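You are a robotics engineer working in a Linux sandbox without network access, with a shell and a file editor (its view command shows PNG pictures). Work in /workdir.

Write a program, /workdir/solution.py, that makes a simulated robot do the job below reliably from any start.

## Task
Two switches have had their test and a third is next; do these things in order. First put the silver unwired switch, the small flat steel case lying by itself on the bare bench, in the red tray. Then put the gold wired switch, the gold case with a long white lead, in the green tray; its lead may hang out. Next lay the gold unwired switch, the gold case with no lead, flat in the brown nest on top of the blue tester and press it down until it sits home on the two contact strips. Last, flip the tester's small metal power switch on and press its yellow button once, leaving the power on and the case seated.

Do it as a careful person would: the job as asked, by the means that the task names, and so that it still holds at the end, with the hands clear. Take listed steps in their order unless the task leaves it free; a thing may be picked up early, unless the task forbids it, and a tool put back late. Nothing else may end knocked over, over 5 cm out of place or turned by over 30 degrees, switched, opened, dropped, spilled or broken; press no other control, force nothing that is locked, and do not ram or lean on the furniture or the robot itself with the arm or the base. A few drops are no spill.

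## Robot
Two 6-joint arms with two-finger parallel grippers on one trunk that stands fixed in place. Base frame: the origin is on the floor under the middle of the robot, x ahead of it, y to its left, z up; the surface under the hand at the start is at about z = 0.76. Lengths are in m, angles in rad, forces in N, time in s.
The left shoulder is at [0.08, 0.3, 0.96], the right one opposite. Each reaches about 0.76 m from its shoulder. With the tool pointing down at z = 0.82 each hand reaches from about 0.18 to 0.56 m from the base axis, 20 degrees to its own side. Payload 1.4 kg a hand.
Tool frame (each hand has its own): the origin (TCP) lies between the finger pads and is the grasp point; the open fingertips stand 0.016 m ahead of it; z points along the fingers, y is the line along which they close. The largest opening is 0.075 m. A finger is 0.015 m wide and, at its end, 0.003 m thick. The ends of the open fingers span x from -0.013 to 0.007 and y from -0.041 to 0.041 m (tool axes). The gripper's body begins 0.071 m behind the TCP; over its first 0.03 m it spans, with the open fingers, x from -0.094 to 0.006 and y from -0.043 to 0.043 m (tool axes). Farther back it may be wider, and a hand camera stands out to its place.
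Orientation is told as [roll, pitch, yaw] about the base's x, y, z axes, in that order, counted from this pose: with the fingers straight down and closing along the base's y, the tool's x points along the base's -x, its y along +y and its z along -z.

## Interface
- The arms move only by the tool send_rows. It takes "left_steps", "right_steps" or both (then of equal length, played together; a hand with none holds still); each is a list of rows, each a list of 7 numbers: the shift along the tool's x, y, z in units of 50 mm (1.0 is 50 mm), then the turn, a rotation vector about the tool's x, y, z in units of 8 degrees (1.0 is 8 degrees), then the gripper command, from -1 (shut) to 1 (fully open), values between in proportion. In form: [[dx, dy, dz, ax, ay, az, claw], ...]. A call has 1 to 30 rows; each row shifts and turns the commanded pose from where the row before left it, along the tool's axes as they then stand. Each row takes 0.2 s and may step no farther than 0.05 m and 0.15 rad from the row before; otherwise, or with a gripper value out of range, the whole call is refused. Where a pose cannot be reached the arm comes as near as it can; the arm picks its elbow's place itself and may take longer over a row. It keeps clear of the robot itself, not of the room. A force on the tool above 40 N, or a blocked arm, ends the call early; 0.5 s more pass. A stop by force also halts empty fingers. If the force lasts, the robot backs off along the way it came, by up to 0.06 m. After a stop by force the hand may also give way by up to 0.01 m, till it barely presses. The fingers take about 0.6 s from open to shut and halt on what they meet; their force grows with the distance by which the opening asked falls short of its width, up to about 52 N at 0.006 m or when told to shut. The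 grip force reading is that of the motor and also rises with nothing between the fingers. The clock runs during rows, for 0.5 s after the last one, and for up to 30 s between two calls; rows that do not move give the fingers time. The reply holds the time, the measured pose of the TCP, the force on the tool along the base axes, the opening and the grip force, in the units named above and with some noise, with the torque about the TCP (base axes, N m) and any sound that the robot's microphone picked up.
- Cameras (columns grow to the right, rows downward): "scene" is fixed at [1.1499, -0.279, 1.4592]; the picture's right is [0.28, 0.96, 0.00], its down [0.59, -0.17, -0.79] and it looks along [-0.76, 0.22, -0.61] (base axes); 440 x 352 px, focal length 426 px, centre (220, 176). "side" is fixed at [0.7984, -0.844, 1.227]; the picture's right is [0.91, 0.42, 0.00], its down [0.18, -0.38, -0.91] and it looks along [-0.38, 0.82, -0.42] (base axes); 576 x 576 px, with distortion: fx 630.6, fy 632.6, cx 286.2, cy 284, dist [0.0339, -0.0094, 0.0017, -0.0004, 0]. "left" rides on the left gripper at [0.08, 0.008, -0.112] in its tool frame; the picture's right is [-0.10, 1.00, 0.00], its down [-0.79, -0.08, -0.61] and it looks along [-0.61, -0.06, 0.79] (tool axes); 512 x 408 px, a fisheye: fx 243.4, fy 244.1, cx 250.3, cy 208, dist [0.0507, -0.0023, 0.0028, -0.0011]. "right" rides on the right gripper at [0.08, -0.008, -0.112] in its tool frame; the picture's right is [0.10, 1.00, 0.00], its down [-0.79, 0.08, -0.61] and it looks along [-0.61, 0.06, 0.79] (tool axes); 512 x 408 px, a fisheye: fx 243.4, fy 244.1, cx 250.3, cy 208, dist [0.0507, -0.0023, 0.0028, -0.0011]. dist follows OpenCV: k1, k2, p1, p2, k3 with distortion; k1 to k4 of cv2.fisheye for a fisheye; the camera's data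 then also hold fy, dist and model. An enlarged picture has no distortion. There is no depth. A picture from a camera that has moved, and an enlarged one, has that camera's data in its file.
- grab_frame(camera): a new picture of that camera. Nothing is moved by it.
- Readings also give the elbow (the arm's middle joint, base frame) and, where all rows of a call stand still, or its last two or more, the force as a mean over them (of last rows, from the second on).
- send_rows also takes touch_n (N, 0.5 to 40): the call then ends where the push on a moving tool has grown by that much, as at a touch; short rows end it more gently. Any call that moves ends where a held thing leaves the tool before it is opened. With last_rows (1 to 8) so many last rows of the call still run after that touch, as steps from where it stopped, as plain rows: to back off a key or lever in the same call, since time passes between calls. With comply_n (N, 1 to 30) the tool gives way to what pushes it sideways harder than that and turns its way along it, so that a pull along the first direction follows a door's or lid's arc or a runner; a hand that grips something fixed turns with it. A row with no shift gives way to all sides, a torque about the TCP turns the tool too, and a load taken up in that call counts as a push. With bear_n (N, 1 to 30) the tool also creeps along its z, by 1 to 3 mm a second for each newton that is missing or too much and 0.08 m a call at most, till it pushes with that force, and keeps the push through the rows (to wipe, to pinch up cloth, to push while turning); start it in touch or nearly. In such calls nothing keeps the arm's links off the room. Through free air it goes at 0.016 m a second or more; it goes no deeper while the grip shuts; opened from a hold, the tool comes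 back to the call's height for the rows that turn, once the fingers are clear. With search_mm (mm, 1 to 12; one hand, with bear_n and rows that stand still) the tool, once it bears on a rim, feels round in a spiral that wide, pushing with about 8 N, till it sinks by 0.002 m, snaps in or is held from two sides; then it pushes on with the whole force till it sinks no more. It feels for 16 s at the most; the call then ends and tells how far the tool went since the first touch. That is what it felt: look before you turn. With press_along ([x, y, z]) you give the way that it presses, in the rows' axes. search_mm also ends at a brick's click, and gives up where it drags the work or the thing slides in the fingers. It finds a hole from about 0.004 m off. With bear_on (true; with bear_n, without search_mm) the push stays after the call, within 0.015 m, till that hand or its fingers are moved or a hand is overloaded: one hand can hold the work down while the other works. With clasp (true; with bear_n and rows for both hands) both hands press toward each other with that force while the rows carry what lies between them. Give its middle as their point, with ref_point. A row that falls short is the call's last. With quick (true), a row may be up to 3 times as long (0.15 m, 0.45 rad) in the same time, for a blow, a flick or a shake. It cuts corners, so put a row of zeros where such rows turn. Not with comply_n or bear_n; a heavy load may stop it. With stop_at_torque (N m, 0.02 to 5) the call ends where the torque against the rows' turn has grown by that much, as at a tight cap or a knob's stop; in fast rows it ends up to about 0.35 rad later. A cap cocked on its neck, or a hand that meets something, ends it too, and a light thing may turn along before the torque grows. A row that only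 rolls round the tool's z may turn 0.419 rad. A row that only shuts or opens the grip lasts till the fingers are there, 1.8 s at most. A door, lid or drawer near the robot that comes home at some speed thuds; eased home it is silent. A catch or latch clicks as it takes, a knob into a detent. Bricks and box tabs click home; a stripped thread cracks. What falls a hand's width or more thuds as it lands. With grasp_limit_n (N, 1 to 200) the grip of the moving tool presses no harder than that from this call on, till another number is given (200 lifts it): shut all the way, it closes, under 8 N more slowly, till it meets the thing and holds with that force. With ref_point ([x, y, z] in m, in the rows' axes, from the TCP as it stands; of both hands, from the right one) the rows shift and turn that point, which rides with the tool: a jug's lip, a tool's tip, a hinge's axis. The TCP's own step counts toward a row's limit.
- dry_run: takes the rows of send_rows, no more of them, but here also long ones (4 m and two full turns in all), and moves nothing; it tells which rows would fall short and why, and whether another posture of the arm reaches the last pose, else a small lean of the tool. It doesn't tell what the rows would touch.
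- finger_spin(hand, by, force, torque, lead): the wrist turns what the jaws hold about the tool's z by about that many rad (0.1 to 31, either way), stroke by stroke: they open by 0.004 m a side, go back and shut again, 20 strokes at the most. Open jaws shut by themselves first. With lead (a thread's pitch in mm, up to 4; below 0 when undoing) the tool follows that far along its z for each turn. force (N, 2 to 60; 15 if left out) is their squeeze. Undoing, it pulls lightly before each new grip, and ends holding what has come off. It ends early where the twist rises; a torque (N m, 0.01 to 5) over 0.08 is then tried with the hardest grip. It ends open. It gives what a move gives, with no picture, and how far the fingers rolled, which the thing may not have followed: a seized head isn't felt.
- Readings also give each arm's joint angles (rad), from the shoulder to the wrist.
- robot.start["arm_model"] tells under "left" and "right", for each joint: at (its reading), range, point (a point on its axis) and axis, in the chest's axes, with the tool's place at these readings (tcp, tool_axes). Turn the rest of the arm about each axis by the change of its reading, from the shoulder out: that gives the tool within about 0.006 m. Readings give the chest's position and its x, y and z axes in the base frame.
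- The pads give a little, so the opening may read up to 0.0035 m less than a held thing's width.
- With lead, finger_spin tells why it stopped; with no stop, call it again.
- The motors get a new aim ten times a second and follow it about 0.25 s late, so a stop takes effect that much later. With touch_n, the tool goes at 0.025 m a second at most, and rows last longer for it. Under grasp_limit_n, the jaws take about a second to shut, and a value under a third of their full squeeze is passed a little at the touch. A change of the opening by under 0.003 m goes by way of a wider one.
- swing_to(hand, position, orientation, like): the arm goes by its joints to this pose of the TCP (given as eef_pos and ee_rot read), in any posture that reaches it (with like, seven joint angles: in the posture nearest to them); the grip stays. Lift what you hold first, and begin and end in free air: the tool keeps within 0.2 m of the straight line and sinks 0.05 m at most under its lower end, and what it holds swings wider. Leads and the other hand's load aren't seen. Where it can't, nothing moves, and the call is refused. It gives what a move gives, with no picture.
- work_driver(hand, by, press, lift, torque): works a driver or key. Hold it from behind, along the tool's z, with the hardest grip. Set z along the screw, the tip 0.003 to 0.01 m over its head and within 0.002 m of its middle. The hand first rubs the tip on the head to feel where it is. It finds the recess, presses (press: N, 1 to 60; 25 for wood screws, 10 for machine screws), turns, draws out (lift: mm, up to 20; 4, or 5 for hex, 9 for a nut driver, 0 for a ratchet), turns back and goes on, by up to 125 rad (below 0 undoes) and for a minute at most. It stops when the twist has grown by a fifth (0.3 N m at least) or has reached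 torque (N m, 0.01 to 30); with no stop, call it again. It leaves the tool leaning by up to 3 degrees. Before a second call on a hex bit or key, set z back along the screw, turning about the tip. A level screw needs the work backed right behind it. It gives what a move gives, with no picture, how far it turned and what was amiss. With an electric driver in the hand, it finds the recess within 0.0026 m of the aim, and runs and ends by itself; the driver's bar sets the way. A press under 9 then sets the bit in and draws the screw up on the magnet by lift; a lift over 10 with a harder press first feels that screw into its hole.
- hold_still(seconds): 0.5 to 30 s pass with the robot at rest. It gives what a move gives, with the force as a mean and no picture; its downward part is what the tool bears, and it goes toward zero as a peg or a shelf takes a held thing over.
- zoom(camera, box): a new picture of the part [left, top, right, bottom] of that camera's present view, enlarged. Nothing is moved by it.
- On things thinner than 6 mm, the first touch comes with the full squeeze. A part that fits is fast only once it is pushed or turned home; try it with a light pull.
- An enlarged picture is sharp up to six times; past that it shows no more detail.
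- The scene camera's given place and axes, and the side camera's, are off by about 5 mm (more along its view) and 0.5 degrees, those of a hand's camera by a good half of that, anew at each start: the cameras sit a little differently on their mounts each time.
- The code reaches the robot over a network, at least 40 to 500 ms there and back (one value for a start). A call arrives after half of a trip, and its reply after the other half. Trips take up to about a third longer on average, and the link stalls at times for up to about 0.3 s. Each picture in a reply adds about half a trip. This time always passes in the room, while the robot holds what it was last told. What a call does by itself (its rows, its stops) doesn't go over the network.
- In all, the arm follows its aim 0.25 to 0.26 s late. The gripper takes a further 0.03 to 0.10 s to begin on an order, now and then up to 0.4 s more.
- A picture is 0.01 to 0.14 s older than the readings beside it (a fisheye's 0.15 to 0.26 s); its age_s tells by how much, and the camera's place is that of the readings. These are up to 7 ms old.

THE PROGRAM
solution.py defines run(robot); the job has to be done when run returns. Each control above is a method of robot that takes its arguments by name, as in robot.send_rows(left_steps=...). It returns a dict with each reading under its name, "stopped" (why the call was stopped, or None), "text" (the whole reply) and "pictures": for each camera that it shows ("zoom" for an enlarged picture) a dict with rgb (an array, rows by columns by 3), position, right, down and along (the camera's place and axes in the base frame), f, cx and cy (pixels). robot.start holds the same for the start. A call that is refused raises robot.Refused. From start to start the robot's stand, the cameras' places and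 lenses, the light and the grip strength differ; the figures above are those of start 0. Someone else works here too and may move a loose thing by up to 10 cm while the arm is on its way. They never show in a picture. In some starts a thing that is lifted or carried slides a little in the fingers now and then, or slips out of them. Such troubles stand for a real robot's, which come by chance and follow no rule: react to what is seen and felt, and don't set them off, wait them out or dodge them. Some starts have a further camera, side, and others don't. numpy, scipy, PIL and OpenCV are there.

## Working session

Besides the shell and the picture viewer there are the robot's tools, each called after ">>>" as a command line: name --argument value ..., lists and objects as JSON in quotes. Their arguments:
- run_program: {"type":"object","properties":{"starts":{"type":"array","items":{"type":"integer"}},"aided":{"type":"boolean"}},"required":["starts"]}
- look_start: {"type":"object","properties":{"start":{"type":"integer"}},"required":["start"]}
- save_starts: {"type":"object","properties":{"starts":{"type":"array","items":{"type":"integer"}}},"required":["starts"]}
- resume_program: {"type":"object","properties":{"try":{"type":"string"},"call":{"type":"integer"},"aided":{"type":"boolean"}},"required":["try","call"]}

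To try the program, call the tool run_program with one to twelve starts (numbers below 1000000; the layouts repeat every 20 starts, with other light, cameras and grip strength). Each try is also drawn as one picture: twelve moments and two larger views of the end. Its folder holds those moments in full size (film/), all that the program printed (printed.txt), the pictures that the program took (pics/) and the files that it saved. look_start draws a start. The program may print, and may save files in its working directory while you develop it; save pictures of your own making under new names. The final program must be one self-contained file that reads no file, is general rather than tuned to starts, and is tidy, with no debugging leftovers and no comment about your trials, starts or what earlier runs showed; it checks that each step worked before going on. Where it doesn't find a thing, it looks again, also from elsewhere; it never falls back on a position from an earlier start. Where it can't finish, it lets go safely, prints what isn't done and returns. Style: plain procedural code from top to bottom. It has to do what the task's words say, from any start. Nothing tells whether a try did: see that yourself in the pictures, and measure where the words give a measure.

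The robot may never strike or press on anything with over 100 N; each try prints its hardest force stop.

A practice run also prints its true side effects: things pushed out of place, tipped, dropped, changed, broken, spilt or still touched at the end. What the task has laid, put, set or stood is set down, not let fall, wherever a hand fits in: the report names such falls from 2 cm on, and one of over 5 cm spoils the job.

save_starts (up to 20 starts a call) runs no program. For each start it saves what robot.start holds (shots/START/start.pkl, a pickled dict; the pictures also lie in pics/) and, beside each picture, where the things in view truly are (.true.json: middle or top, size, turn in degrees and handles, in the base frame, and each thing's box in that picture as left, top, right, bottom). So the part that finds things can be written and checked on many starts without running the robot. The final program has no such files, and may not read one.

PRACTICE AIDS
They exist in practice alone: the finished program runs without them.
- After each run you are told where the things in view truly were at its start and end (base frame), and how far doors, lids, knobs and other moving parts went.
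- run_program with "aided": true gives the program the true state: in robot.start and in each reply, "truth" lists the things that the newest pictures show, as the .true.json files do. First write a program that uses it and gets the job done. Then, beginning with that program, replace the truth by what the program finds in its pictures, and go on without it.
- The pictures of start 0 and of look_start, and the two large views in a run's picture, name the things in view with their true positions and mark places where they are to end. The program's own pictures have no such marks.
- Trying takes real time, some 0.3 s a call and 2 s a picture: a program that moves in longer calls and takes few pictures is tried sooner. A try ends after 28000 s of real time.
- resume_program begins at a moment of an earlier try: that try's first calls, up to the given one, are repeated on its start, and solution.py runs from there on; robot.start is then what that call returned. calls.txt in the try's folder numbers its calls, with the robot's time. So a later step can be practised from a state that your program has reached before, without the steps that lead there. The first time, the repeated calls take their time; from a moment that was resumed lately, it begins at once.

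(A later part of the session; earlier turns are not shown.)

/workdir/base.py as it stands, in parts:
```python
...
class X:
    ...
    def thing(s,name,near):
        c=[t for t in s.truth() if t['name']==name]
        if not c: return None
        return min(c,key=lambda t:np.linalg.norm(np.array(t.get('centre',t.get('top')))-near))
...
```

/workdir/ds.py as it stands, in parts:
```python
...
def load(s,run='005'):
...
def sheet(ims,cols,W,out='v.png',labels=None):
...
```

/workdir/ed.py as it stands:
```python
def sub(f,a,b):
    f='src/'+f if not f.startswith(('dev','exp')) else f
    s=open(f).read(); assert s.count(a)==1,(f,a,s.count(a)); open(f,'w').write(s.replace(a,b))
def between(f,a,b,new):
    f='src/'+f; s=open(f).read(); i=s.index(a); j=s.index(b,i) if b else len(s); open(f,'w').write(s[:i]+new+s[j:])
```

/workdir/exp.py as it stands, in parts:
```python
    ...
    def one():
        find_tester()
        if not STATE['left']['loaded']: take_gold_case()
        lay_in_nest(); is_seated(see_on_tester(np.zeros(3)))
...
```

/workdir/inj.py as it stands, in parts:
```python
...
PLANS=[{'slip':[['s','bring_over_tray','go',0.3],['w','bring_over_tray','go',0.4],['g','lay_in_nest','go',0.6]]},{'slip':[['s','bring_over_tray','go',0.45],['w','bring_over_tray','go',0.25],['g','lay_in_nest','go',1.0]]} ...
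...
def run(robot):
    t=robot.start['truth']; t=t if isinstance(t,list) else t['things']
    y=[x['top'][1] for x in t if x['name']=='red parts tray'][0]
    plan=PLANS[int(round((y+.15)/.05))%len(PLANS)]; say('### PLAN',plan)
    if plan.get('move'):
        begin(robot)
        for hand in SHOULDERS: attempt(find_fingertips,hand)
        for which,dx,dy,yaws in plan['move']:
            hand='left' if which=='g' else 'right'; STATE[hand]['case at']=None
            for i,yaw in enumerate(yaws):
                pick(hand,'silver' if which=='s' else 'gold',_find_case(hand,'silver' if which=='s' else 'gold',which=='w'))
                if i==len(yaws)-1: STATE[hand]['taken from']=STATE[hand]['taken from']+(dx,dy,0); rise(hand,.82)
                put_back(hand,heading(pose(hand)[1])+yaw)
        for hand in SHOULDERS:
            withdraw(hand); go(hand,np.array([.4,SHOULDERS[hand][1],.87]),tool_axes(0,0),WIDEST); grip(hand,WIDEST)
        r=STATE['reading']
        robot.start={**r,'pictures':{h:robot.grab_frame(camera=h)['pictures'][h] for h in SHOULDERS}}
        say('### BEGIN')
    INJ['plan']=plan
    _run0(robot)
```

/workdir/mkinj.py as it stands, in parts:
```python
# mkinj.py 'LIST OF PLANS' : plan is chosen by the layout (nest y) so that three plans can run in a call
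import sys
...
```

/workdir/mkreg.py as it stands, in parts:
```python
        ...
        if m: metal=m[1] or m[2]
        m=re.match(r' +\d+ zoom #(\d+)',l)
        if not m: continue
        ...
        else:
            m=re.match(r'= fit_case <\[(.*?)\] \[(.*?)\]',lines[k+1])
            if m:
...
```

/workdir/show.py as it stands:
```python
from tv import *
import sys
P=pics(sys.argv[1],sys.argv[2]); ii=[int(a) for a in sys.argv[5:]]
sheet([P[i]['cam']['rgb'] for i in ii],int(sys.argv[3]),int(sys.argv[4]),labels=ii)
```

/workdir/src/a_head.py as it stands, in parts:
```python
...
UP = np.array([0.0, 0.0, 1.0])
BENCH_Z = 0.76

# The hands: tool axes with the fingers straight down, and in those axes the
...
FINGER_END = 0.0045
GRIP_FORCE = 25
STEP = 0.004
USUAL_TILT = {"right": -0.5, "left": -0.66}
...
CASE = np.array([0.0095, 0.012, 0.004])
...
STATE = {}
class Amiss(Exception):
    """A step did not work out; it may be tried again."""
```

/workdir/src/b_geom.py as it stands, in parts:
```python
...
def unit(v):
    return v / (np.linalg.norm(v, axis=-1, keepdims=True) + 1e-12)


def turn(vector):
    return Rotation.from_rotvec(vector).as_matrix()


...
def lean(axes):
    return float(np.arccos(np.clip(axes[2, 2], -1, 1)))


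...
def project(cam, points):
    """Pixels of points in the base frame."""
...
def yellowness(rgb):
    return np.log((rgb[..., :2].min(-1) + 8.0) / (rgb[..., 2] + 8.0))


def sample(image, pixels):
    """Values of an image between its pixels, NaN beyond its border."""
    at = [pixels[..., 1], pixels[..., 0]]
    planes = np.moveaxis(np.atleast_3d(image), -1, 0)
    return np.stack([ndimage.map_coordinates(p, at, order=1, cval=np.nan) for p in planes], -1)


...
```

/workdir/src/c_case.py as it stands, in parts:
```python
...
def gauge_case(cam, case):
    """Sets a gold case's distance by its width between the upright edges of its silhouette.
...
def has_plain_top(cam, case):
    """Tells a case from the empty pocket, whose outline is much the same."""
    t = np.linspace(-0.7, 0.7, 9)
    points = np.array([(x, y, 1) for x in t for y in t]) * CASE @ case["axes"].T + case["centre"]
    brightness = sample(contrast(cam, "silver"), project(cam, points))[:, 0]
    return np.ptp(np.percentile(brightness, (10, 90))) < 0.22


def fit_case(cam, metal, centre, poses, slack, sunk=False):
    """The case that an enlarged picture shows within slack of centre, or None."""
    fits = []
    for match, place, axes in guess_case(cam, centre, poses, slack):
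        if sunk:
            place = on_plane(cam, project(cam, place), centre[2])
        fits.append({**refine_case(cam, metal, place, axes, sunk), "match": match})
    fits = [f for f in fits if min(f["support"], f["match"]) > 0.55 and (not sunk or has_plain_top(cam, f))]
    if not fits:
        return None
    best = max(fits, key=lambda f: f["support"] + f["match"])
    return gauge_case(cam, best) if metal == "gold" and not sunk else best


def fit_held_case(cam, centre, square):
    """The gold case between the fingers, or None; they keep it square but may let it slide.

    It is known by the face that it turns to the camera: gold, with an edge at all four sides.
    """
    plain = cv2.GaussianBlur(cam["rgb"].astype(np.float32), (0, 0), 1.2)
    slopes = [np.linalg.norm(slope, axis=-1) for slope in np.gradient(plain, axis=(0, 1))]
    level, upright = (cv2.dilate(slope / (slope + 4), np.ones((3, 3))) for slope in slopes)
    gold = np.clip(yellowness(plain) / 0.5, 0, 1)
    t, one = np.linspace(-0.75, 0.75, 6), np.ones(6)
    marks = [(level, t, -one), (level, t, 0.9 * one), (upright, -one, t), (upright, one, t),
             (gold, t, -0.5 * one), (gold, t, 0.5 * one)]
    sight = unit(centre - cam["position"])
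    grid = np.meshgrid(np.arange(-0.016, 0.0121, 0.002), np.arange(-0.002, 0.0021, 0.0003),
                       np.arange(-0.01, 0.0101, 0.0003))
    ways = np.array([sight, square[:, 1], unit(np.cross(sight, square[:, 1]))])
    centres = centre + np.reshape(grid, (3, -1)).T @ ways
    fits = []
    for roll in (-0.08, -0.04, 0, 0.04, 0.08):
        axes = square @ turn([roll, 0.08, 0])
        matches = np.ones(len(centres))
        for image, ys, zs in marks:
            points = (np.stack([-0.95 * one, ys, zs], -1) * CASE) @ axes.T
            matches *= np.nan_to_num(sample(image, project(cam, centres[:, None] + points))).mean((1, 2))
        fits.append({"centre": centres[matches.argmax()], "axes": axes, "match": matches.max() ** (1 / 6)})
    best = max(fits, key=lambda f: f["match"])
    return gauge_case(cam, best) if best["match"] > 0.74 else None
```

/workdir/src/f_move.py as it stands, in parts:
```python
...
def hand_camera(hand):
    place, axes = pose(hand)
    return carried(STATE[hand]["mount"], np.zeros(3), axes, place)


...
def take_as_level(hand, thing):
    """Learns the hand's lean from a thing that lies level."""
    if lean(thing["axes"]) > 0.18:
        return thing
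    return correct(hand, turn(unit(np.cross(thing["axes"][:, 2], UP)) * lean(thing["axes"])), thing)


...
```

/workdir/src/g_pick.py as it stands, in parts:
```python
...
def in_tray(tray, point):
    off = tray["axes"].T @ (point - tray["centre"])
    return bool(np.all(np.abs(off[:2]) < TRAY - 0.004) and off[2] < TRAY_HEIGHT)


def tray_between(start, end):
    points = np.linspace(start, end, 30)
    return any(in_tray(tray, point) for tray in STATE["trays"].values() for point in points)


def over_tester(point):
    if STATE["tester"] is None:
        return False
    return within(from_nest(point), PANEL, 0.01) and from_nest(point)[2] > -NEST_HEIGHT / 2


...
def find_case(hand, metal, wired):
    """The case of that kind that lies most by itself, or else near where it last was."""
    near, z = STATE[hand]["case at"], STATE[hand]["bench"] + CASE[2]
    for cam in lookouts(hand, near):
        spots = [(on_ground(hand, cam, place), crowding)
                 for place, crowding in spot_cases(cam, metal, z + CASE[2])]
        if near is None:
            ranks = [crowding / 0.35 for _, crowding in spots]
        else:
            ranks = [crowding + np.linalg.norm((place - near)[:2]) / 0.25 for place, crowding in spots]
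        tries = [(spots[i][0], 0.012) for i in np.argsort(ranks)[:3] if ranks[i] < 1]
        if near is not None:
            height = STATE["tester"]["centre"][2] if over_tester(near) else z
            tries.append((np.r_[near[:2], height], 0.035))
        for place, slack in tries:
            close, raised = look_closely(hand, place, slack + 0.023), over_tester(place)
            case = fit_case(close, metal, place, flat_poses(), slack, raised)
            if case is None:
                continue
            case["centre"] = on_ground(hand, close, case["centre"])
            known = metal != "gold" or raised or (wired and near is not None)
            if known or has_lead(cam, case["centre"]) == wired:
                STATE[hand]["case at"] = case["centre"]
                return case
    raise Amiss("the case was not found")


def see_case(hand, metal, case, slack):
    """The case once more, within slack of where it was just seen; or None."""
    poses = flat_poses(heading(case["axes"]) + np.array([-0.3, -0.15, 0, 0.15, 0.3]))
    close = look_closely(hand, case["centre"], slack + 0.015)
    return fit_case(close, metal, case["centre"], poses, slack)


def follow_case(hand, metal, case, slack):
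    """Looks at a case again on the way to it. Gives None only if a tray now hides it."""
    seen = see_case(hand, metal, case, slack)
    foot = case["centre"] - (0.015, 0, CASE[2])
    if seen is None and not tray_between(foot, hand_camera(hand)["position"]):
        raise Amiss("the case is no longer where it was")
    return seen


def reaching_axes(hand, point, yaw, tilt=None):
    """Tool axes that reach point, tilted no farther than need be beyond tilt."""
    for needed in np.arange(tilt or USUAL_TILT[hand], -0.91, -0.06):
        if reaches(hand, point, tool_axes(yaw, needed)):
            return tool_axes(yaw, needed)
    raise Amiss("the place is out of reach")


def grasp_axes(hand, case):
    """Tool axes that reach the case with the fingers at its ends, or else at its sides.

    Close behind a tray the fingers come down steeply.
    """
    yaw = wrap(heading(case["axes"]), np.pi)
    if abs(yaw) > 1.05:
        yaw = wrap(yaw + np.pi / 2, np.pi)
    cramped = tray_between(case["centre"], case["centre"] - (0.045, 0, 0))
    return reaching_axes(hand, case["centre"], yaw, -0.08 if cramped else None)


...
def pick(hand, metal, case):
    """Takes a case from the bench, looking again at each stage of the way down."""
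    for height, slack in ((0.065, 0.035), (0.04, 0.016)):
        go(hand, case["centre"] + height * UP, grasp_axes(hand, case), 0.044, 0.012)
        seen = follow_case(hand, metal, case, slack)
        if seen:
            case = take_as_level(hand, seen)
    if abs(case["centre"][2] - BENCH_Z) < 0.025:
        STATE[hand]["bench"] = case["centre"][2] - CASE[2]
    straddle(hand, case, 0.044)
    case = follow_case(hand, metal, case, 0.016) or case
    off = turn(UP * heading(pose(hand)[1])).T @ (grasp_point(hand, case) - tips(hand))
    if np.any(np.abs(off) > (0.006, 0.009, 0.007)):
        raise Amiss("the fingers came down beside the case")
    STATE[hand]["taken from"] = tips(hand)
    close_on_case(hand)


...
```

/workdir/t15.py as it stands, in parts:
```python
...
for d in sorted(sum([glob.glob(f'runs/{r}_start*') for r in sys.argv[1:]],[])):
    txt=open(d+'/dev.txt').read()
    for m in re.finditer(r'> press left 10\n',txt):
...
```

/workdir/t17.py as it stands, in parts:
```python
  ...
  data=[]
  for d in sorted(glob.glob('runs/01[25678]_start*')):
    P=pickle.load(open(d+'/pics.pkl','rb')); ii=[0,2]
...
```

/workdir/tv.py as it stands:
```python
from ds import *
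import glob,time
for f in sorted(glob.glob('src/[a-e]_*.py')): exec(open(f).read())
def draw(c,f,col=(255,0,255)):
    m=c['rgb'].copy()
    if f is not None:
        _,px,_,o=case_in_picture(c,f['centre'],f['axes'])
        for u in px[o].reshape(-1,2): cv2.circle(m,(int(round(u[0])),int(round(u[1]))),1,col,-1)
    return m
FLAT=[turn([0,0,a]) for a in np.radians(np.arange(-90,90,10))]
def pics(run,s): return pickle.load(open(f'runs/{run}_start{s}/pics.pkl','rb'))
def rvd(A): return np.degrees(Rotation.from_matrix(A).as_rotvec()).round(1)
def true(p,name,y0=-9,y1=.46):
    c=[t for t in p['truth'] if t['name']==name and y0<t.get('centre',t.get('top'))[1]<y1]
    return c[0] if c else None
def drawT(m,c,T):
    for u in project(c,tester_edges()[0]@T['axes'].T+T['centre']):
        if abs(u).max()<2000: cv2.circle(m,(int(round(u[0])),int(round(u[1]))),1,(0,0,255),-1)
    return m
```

View /workdir/v.png

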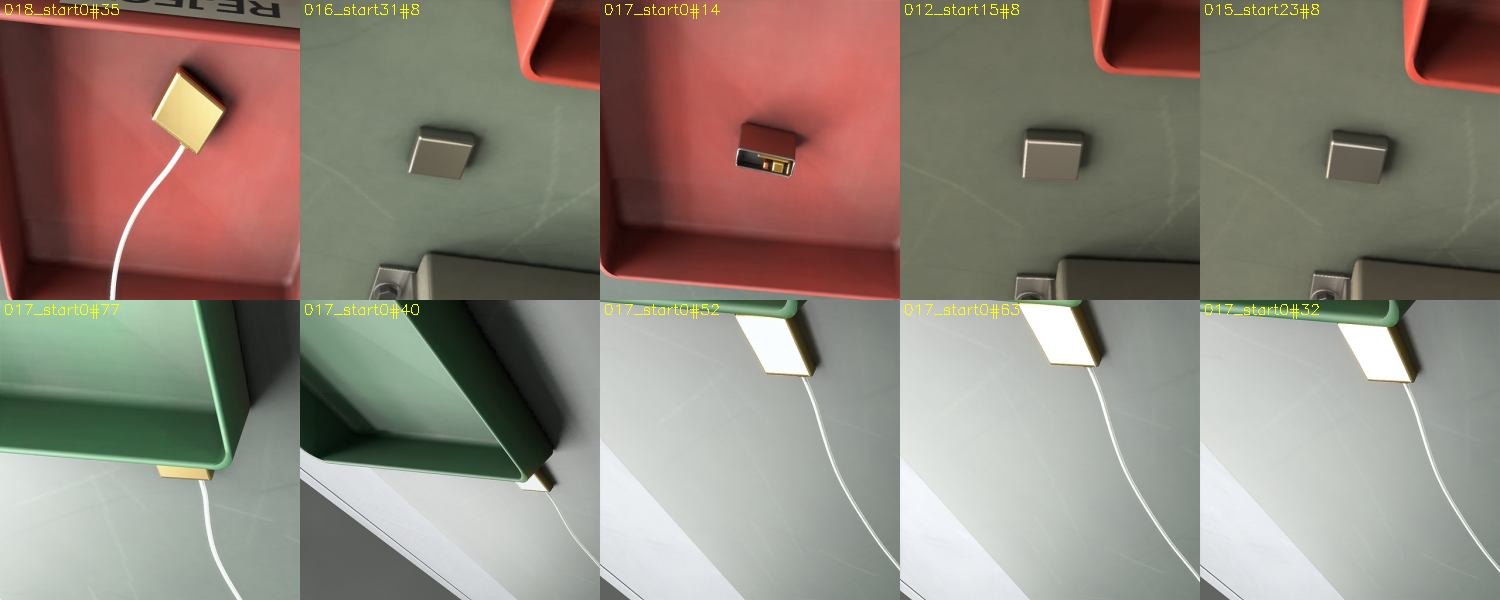

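```bash
cd /workdir && python3 - <<'E'
from ed import *
sub('c_case.py','def fit_case(','''def looks_golden(cam, case):
    """Whether a case is yellow wherever glare leaves it a colour."""
    t = np.linspace(-0.95, 0.95, 11)
    points = np.array([(x, y, z) for x in t for y in t for z in (-0.5, 0.9)]) * CASE
    colours = sample(cam["rgb"].astype(np.float32), project(cam, points @ case["axes"].T + case["centre"]))
    colours = colours[colours.max(1) < 245]
    return len(colours) < 5 or np.median(yellowness(colours)) > 0.26


def fit_case(''')
between('c_case.py','    fits = [f for f in fits if min(','def fit_held_case','''    fits = [f for f in fits if min(f["support"], f["match"]) > 0.55]
    fits = [f for f in fits if not sunk or has_plain_top(cam, f)]
    best = max(fits, key=lambda f: f["support"] + f["match"], default=None)
    if best is None or sunk:
        return best
    if metal == "silver":
        return None if looks_golden(cam, best) else best
    return gauge_case(cam, best)


''')
E
cat > t19.py <<'E'
from tv import *
import re,sys
out=[]
def stat(cam,case):
    t = np.linspace(-0.95, 0.95, 11)
    points = np.array([(x, y, z) for x in t for y in t for z in (-0.5, 0.9)]) * CASE
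    colours = sample(cam["rgb"].astype(np.float32), project(cam, points @ case["axes"].T + case["centre"]))
    colours = colours[colours.max(1) < 245]
    return np.array([np.median(yellowness(colours)) if len(colours) else 9,len(colours)])
for d in sorted(glob.glob('runs/01[25678]_start*')):
    P=pickle.load(open(d+'/pics.pkl','rb')); lines=open(d+'/dev.txt').read().split('\n')
    for k,l in enumerate(lines):
        if l.startswith('> find_case'): metal=l.split()[3]
        m=re.match(r' +\d+ zoom #(\d+)',l)
        if m:
            f=re.match(r'= fit_case <\[(.*?)\] \[(.*?)\]',lines[k+1])
            if f:
                case=dict(centre=np.array(f[1].split(),float)/1000,axes=turn(np.radians(np.array(f[2].split(),float))))
                out.append((metal,d[5:]+'#'+m[1],stat(P[int(m[1])]['cam'],case),P[int(m[1])]['cam']['rgb']))
for metal in('silver','gold'):
    o=sorted([x for x in out if x[0]==metal],key=lambda x:x[2][0]*(1 if metal=='gold' else -1))
    print(metal,len(o),*[f'{x[1]}:{x[2][0]:.2f}/{x[2][1]:.0f}' for x in o[:14]])
    globals()[metal]=o[:10]
print([x[1:3] for x in out if x[1]=='018_start0#26'])
sheet([x[3] for x in silver+gold],10,150,labels=[x[1][4:].replace('start','') for x in silver+gold])
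E
python3 t19.py
```

```text
silver 155 018_start0#26:0.49/51 018_start0#27:0.44/239 018_start0#28:0.44/236 018_start0#29:0.41/240 018_start0#35:0.39/168 016_start31#8:0.16/242 012_start15#11:0.16/242 016_start31#13:0.16/240 015_start23#11:0.15/240 016_start31#10:0.15/241 012_start15#10:0.15/242 016_start31#9:0.15/240 012_start15#9:0.15/242 017_start0#14:0.15/239
gold 395 017_start0#77:-0.11/239 017_start0#40:-0.08/242 018_start4#7:0.03/241 018_start4#8:0.03/241 018_start4#6:0.03/242 018_start4#5:0.07/242 018_start1#5:0.08/242 018_start1#6:0.10/242 012_start0#73:0.11/242 018_start1#7:0.11/242 018_start1#8:0.12/242 012_start0#65:0.12/242 017_start0#52:0.17/35 015_start21#33:0.19/242
[('018_start0#26', array([ 0.4877, 51.    ]))]
```

View /workdir/v.png

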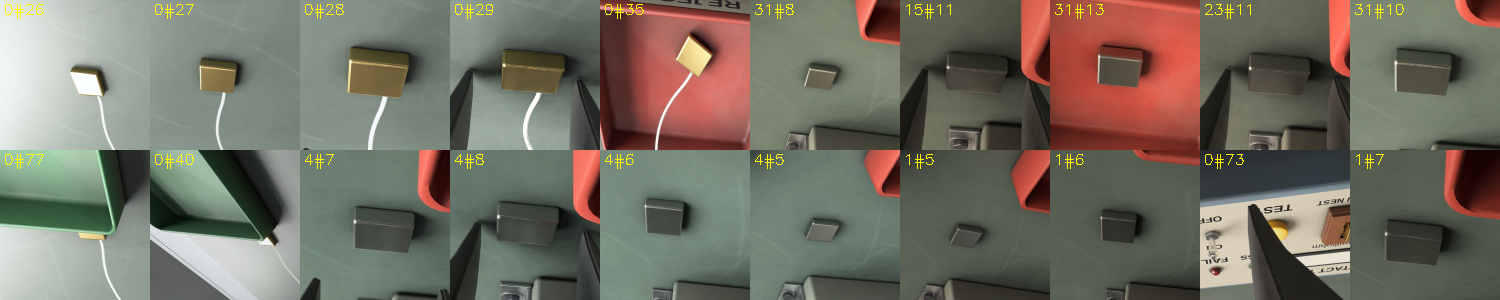

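```bash
cd /workdir && sed -i 's/np.median(yellowness(colours)) > 0.26/np.median(yellowness(colours)) > 0.28/' src/c_case.py && python3 show.py 018 0 4 380 15 16 17 18 21 22 23 24
```

```text
(no output)
```

View /workdir/v.png

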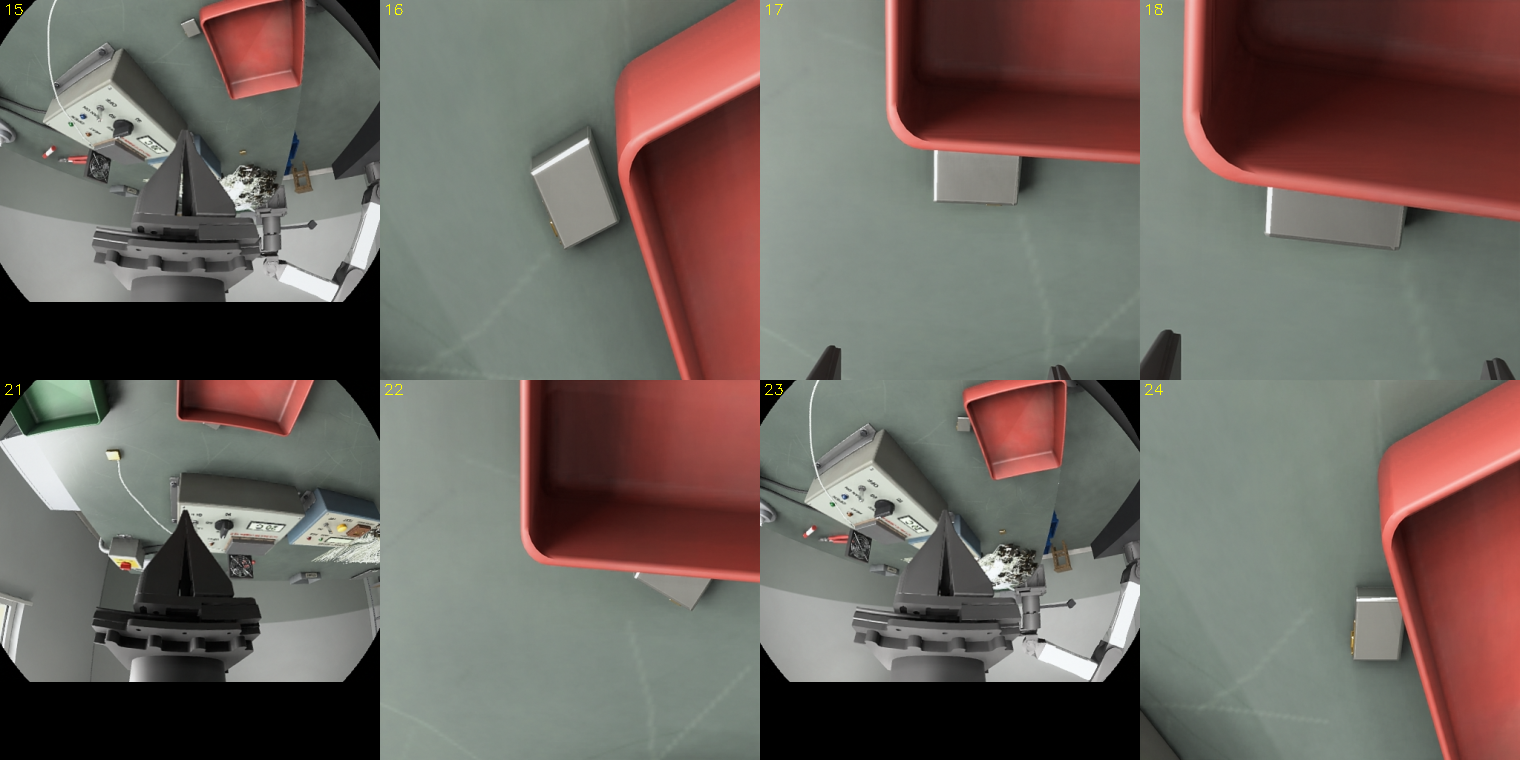

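```bash
cd /workdir && python3 - <<'E'
from ed import *
sub('c_case.py','''    if best is None or sunk:
        return best
    if metal == "silver":
        return None if looks_golden(cam, best) else best
    return gauge_case(cam, best)
''','''    return gauge_case(cam, best) if best and metal == "gold" and not sunk else best
''')
sub('g_pick.py','height], 0.035))','height], 0.05))')
sub('g_pick.py','''            if case is None:
                continue
''','''            if case is None or looks_golden(close, case) != (metal == "gold"):
                continue
''')
between('g_pick.py','def tray_between','def over_tester','''def clear_way(start, way):
    """How far one gets from start in that direction before meeting a tray."""
    for length in np.arange(0, 0.2, 0.002):
        if any(in_tray(tray, start + length * unit(way)) for tray in STATE["trays"].values()):
            return length
    return np.inf


''')
between('g_pick.py','def follow_case','def reaching_axes','''def follow_case(hand, metal, case, slack):
    """Looks at a case again on the way to it; None if a tray hides too much of it."""
    seen = see_case(hand, metal, case, slack)
    foot = case["centre"] + 0.015 * BACK - CASE[2] * UP
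    if clear_way(foot, hand_camera(hand)["position"] - foot) < np.inf:
        return seen if seen and lean(seen["axes"]) < MOST_LEAN else None
    if seen is None:
        raise Amiss("the case is no longer where it was")
    return seen


''')
sub('g_pick.py','''    cramped = tray_between(case["centre"], case["centre"] - (0.045, 0, 0))
''','''    cramped = clear_way(case["centre"], BACK) < 0.048
''')
sub('g_pick.py','''each stage of the way down."""
''','''each stage of the way down."""
    gap = clear_way(case["centre"], BACK)
    if gap < 0.04:  # If the tray hides it from now on, it lies this close behind its wall.
        case["centre"] = case["centre"] + (gap - 0.019) * BACK
''')
sub('a_head.py','BENCH_Z = 0.76\n','BACK = np.array([-1.0, 0.0, 0.0])\nBENCH_Z = 0.76\n')
sub('a_head.py','GRIP_FORCE = 25\n','MOST_LEAN = 0.18\nGRIP_FORCE = 25\n')
sub('f_move.py','lean(thing["axes"]) > 0.18','lean(thing["axes"]) > MOST_LEAN')
E
sed -i 's/^        if m:$/        if l.startswith("> find_case"): inf=True\n        if l.startswith(("= find_case","! find_case")): inf=False\n        if m and globals().get("inf"):/' t19.py; python3 t19.py
```

```text
silver 36 018_start0#26:0.49/51 018_start0#35:0.39/168 016_start31#8:0.16/242 017_start0#14:0.15/239 012_start15#8:0.14/242 015_start23#8:0.12/240 015_start20#8:0.10/242 015_start24#8:0.10/242 016_start34#8:0.10/242 017_start1#12:0.09/242 017_start1#18:0.09/241 016_start32#8:0.09/241 016_start30#8:0.08/240 016_start35#8:0.08/242
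gold 96 017_start0#77:-0.11/239 017_start0#40:-0.08/242 012_start0#73:0.11/242 012_start0#65:0.12/242 017_start0#52:0.17/35 012_start0#49:0.20/241 012_start0#53:0.20/242 012_start0#56:0.21/242 012_start0#54:0.24/242 015_start21#30:0.29/240 012_start0#69:0.33/242 012_start0#61:0.33/242 012_start0#71:0.33/242 015_start22#30:0.35/233
[('018_start0#26', array([ 0.4877, 51.    ]))]
```

```bash
cd /workdir && python3 - <<'E'
from ed import *
between('c_case.py','def looks_golden','def fit_case(','''def may_be(metal, cam, case):
    """Whether a case has that metal's colour, wherever glare leaves it one."""
    t = np.linspace(-0.95, 0.95, 11)
    points = np.array([(x, y, z) for x in t for y in t for z in (-0.5, 0.9)]) * CASE
    pixels = project(cam, points @ case["axes"].T + case["centre"])
    colours = sample(cam["rgb"].astype(np.float32), pixels)
    colours = colours[colours.max(1) < 245]
    if len(colours) < 5:
        return metal == "gold"
    yellow = np.median(yellowness(colours))
    return yellow > 0.14 if metal == "gold" else yellow < 0.3


''')
sub('g_pick.py','looks_golden(close, case) != (metal == "gold")','not may_be(metal, close, case)')
s=open('mkinj.py').read().replace("plan=PLANS[int(round((y+.15)/.05))%len(PLANS)]","x=[x['top'][0] for x in t if x['name']=='red parts tray'][0]; plan=PLANS[(3 if x<.4 else int(round((y+.15)/.05)))%len(PLANS)]")
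open('mkinj.py','w').write(s)
E
python3 mkinj.py "[{'slip':[['s','bring_over_tray','go',0.3],['w','bring_over_tray','go',0.4],['g','lay_in_nest','go',1.0]]},{'slip':[['s','bring_over_tray','go',0.4],['w','bring_over_tray','go',0.25],['g','lay_in_nest','go',0.92]]},{'move':[['s',-0.02,0.075,[0.7]],['w',0.0,-0.09,[-0.6]],['g',-0.04,0.08,[0.6]]]},{'slip':[['s','bring_over_tray','go',0.2],['w','bring_over_tray','go',0.48],['g','lay_in_nest','go',0.7]]}]" && ./mk.sh inj.py dev.py
```

```text
1403 solution.py
```

>>> run_program --starts '[0,28,4,2]' --aided true

```text
start 0: the program ran to its end; ended at 195 s after 149 calls; force stops 0; side effects: none; picture: runs/019_start0/film.png
truly, at the start (base frame, m): unwired switch middle [0.55, -0.23, 0.764], turned -90.0 degrees; red parts tray top [0.43, -0.15, 0.763], turned -90.0 degrees; wired switch middle [0.57, -0.34, 0.764], turned -90.0 degrees; green parts tray top [0.43, -0.4, 0.763], turned -90.0 degrees; unwired switch middle [0.51, 0.23, 0.764], turned -90.0 degrees; tester nest top [0.65, 0.232, 0.83], turned -90.0 degrees; tester power switch middle [0.643, 0.107, 0.839], turned to -18.0 degrees (shut -18.0, open 18.0); test button middle [0.647, 0.16, 0.827], slid to -0.0 (shut 0.0, open 0.004); parts tray middle [0.43, -0.4, 0.78], turned -90.0 degrees; parts tray middle [0.43, -0.15, 0.78], turned -90.0 degrees; wired switch middle [0.464, 0.549, 0.843], turned -47.0 degrees; cooling fan switch middle [0.66, -0.186, 0.852], turned to -18.0 degrees (shut -18.0, open 18.0); steel case middle [0.417, 0.581, 0.764], turned -110.0 degrees; switch lead middle [0.699, -0.241, 0.812]; heat dial middle [0.664, -0.131, 0.845], turned to 0.0 degrees (shut 0.0, open 180.0); wired switch middle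 [0.477, 0.6, 0.805], turned -159.0 degrees
truly, at the end (base frame, m): unwired switch middle [0.54, -0.216, 0.764], turned -84.0 degrees; red parts tray top [0.43, -0.15, 0.763], turned -90.0 degrees; wired switch middle [0.57, -0.34, 0.764], turned -90.0 degrees; green parts tray top [0.43, -0.4, 0.763], turned -90.0 degrees; unwired switch middle [0.51, 0.23, 0.764], turned -90.0 degrees; tester nest top [0.65, 0.232, 0.83], turned -90.0 degrees; tester power switch middle [0.643, 0.107, 0.839], turned to -18.0 degrees (shut -18.0, open 18.0); test button middle [0.647, 0.16, 0.827], slid to -0.0 (shut 0.0, open 0.004); parts tray middle [0.43, -0.4, 0.78], turned -90.0 degrees; parts tray middle [0.43, -0.15, 0.78], turned -90.0 degrees; wired switch middle [0.464, 0.549, 0.843], turned -47.0 degrees; cooling fan switch middle [0.66, -0.186, 0.852], turned to -18.0 degrees (shut -18.0, open 18.0); heat dial middle [0.664, -0.131, 0.845], turned to 0.0 degrees (shut 0.0, open 180.0); switch lead middle [0.699, -0.241, 0.812]; steel case middle [0.417, 0.581, 0.764], turned -110.0 degrees; wired switch middle [0.477, 0.6, 0.805], turned -159.0 degrees
truly, parts that move: tester power switch turns from -18 (shut) to 18 (open) degrees: -18 at the start, -18 to -18 on the way, -18 at the end; test button slides from 0 (shut) to 4 (open) mm: -0 at the start, -0 to -0 on the way, -0 at the end; cooling fan switch turns from -18 (shut) to 18 (open) degrees: -18 at the start, -18 to -18 on the way, -18 at the end; heat dial turns from 0 (shut) to 180 (open) degrees: 0 at the start, 0 to 0 on the way, 0 at the end
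put_in_tray: the fingers did not close on the case
put_in_tray: the fingers came down beside the case
put_in_tray: the fingers came down beside the case
put_in_tray: the fingers came down beside the case
put_in_tray: the case is no longer where it was
put_in_tray: the case is no longer where it was
Not done: silver unwired switch in the red tray; gold wired switch in the green tray; gold unwired switch seated in the nest; power switch on; yellow button pressed

start 28: the program ran to its end; ended at 381 s after 323 calls; force stops 0; side effects: none; picture: runs/019_start28/film.png
truly, at the start (base frame, m): unwired switch middle [0.55, -0.18, 0.764], turned -90.0 degrees; red parts tray top [0.43, -0.1, 0.763], turned -90.0 degrees; wired switch middle [0.57, -0.29, 0.764], turned -90.0 degrees; green parts tray top [0.43, -0.35, 0.763], turned -90.0 degrees; unwired switch middle [0.51, 0.28, 0.764], turned -90.0 degrees; tester nest top [0.65, 0.282, 0.83], turned -90.0 degrees; tester power switch middle [0.643, 0.157, 0.839], turned to -18.0 degrees (shut -18.0, open 18.0); test button middle [0.647, 0.21, 0.827], slid to -0.0 (shut 0.0, open 0.004); parts tray middle [0.43, -0.35, 0.78], turned -90.0 degrees; parts tray middle [0.43, -0.1, 0.78], turned -90.0 degrees; wired switch middle [0.464, 0.599, 0.843], turned -47.0 degrees; cooling fan switch middle [0.66, -0.136, 0.852], turned to -18.0 degrees (shut -18.0, open 18.0); switch lead middle [0.699, -0.191, 0.812]; heat dial middle [0.664, -0.081, 0.845], turned to 0.0 degrees (shut 0.0, open 180.0); steel case middle [0.417, 0.631, 0.764], turned -110.0 degrees; switch bunch middle [0.623, 0.58, 0.789], turned -90.0 degrees
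truly, at the end (base frame, m): unwired switch middle [0.442, -0.101, 0.768], turned -84.0 degrees; red parts tray top [0.424, -0.105, 0.763], turned -93.0 degrees; wired switch middle [0.428, -0.351, 0.773], turned -96.0 degrees; green parts tray top [0.432, -0.35, 0.763], turned -90.0 degrees; unwired switch middle [0.65, 0.281, 0.834], turned -92.0 degrees; tester nest top [0.65, 0.282, 0.83], turned -90.0 degrees; tester power switch middle [0.651, 0.157, 0.839], turned to 18.0 degrees (shut -18.0, open 18.0); test button middle [0.647, 0.21, 0.827], slid to -0.0 (shut 0.0, open 0.004); parts tray middle [0.432, -0.35, 0.78], turned -90.0 degrees; switch lead middle [0.566, -0.257, 0.823]; parts tray middle [0.424, -0.105, 0.78], turned -93.0 degrees; cooling fan switch middle [0.66, -0.136, 0.852], turned to -18.0 degrees (shut -18.0, open 18.0); wired switch middle [0.464, 0.599, 0.843], turned -47.0 degrees; heat dial middle [0.664, -0.081, 0.845], turned to 0.0 degrees (shut 0.0, open 180.0); switch bunch middle [0.623, 0.58, 0.789], turned -90.0 degrees; switch bunch middle [0.686, 0.532, 0.805], turned -90.0 degrees
truly, parts that move: tester power switch turns from -18 (shut) to 18 (open) degrees: -18 at the start, -18 to 18 on the way, 18 at the end; test button slides from 0 (shut) to 4 (open) mm: -0 at the start, -0 to 4 on the way, -0 at the end; cooling fan switch turns from -18 (shut) to 18 (open) degrees: -18 at the start, -18 to -18 on the way, -18 at the end; heat dial turns from 0 (shut) to 180 (open) degrees: 0 at the start, 0 to 0 on the way, 0 at the end
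put_in_tray: the case slipped out of the fingers
put_in_tray: the case slipped out of the fingers
seat_in_nest: the case slipped out of the fingers

start 4: the program ran to its end; ended at 593 s after 482 calls; force stops 0; side effects: none; picture: runs/019_start4/film.png
truly, at the start (base frame, m): unwired switch middle [0.55, -0.13, 0.764], turned -90.0 degrees; red parts tray top [0.43, -0.05, 0.763], turned -90.0 degrees; wired switch middle [0.57, -0.24, 0.764], turned -90.0 degrees; green parts tray top [0.43, -0.3, 0.763], turned -90.0 degrees; unwired switch middle [0.51, 0.33, 0.764], turned -90.0 degrees; tester nest top [0.65, 0.332, 0.83], turned -90.0 degrees; tester power switch middle [0.643, 0.207, 0.839], turned to -18.0 degrees (shut -18.0, open 18.0); test button middle [0.647, 0.26, 0.827], slid to -0.0 (shut 0.0, open 0.004); parts tray middle [0.43, -0.3, 0.78], turned -90.0 degrees; parts tray middle [0.43, -0.05, 0.78], turned -90.0 degrees; cooling fan switch middle [0.66, -0.086, 0.852], turned to -18.0 degrees (shut -18.0, open 18.0); switch lead middle [0.699, -0.141, 0.812]; wired switch middle [0.464, 0.649, 0.843], turned -47.0 degrees; heat dial middle [0.664, -0.031, 0.845], turned to 0.0 degrees (shut 0.0, open 180.0); switch bunch middle [0.623, 0.63, 0.789], turned -90.0 degrees; switch bunch middle [0.686, 0.582, 0.805], turned -90.0 degrees
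truly, at the end (base frame, m): unwired switch middle [0.421, -0.046, 0.768], turned -91.0 degrees; red parts tray top [0.431, -0.048, 0.763], turned -90.0 degrees; wired switch middle [0.404, -0.306, 0.77], turned -109.0 degrees; green parts tray top [0.433, -0.306, 0.763], turned -90.0 degrees; unwired switch middle [0.652, 0.333, 0.834], turned -91.0 degrees; tester nest top [0.65, 0.332, 0.83], turned -90.0 degrees; tester power switch middle [0.651, 0.207, 0.839], turned to 18.0 degrees (shut -18.0, open 18.0); test button middle [0.647, 0.26, 0.827], slid to -0.0 (shut 0.0, open 0.004); parts tray middle [0.433, -0.306, 0.78], turned -90.0 degrees; switch lead middle [0.555, -0.243, 0.793]; parts tray middle [0.431, -0.048, 0.78], turned -90.0 degrees; cooling fan switch middle [0.66, -0.086, 0.852], turned to -18.0 degrees (shut -18.0, open 18.0); wired switch middle [0.464, 0.649, 0.843], turned -47.0 degrees; heat dial middle [0.664, -0.031, 0.845], turned to 0.0 degrees (shut 0.0, open 180.0); switch bunch middle [0.623, 0.63, 0.789], turned -90.0 degrees; switch bunch middle [0.686, 0.582, 0.805], turned -90.0 degrees
truly, parts that move: tester power switch turns from -18 (shut) to 18 (open) degrees: -18 at the start, -18 to 18 on the way, 18 at the end; test button slides from 0 (shut) to 4 (open) mm: -0 at the start, -0 to 4 on the way, -0 at the end; cooling fan switch turns from -18 (shut) to 18 (open) degrees: -18 at the start, -18 to -18 on the way, -18 at the end; heat dial turns from 0 (shut) to 180 (open) degrees: 0 at the start, 0 to 0 on the way, 0 at the end; mains isolator knob turns from 0 (shut) to 90 (open) degrees: 90 at the start, 90 to 90 on the way, 90 at the end; top drawer slides from 0 (shut) to 315 (open) mm: 0 at the start, 0 to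 0 on the way, 0 at the end
put_in_tray: the fingers came down beside the case
put_in_tray: the fingers came down beside the case
put_in_tray: the case is no longer where it was

start 2: the program ran to its end; ended at 293 s after 244 calls; force stops 0; side effects: wired switch was let fall 5 cm into its place; picture: runs/019_start2/film.png
truly, at the start (base frame, m): unwired switch middle [0.5, -0.13, 0.764], turned -90.0 degrees; red parts tray top [0.38, -0.05, 0.763], turned -90.0 degrees; wired switch middle [0.52, -0.24, 0.764], turned -90.0 degrees; green parts tray top [0.38, -0.3, 0.763], turned -90.0 degrees; unwired switch middle [0.46, 0.33, 0.764], turned -90.0 degrees; tester nest top [0.6, 0.332, 0.83], turned -90.0 degrees; tester power switch middle [0.593, 0.207, 0.839], turned to -18.0 degrees (shut -18.0, open 18.0); test button middle [0.597, 0.26, 0.827], slid to -0.0 (shut 0.0, open 0.004); parts tray middle [0.38, -0.3, 0.78], turned -90.0 degrees; parts tray middle [0.38, -0.05, 0.78], turned -90.0 degrees; cooling fan switch middle [0.61, -0.086, 0.852], turned to -18.0 degrees (shut -18.0, open 18.0); switch lead middle [0.649, -0.141, 0.812]; heat dial middle [0.614, -0.031, 0.845], turned to 0.0 degrees (shut 0.0, open 180.0); wired switch middle [0.414, 0.649, 0.843], turned -47.0 degrees; switch bunch middle [0.636, 0.582, 0.805], turned -90.0 degrees; switch bunch middle [0.573, 0.63, 0.789], turned -90.0 degrees
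truly, at the end (base frame, m): unwired switch middle [0.38, -0.053, 0.768], turned -90.0 degrees; red parts tray top [0.383, -0.049, 0.763], turned -90.0 degrees; wired switch middle [0.451, -0.272, 0.764], turned -87.0 degrees; green parts tray top [0.38, -0.3, 0.763], turned -90.0 degrees; unwired switch middle [0.46, 0.33, 0.764], turned -90.0 degrees; tester nest top [0.6, 0.332, 0.83], turned -90.0 degrees; tester power switch middle [0.593, 0.207, 0.839], turned to -18.0 degrees (shut -18.0, open 18.0); test button middle [0.597, 0.26, 0.827], slid to -0.0 (shut 0.0, open 0.004); parts tray middle [0.38, -0.3, 0.78], turned -90.0 degrees; switch lead middle [0.591, -0.178, 0.809]; parts tray middle [0.383, -0.049, 0.78], turned -90.0 degrees; cooling fan switch middle [0.61, -0.086, 0.852], turned to -18.0 degrees (shut -18.0, open 18.0); heat dial middle [0.614, -0.031, 0.845], turned to 0.0 degrees (shut 0.0, open 180.0); wired switch middle [0.414, 0.649, 0.843], turned -47.0 degrees; switch bunch middle [0.636, 0.582, 0.805], turned -90.0 degrees; switch bunch middle [0.573, 0.63, 0.789], turned -90.0 degrees
truly, parts that move: tester power switch turns from -18 (shut) to 18 (open) degrees: -18 at the start, -18 to -18 on the way, -18 at the end; test button slides from 0 (shut) to 4 (open) mm: -0 at the start, -0 to -0 on the way, -0 at the end; cooling fan switch turns from -18 (shut) to 18 (open) degrees: -18 at the start, -18 to -18 on the way, -18 at the end; heat dial turns from 0 (shut) to 180 (open) degrees: 0 at the start, 0 to 0 on the way, 0 at the end
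put_in_tray: the case slipped out of the fingers
put_in_tray: the case slipped out of the fingers
put_in_tray: the fingers came down beside the case
put_in_tray: the fingers came down beside the case
put_in_tray: the fingers came down beside the case
put_in_tray: the fingers came down beside the case
put_in_tray: the fingers came down beside the case
Not done: gold wired switch in the green tray; gold unwired switch seated in the nest; power switch on; yellow button pressed
```

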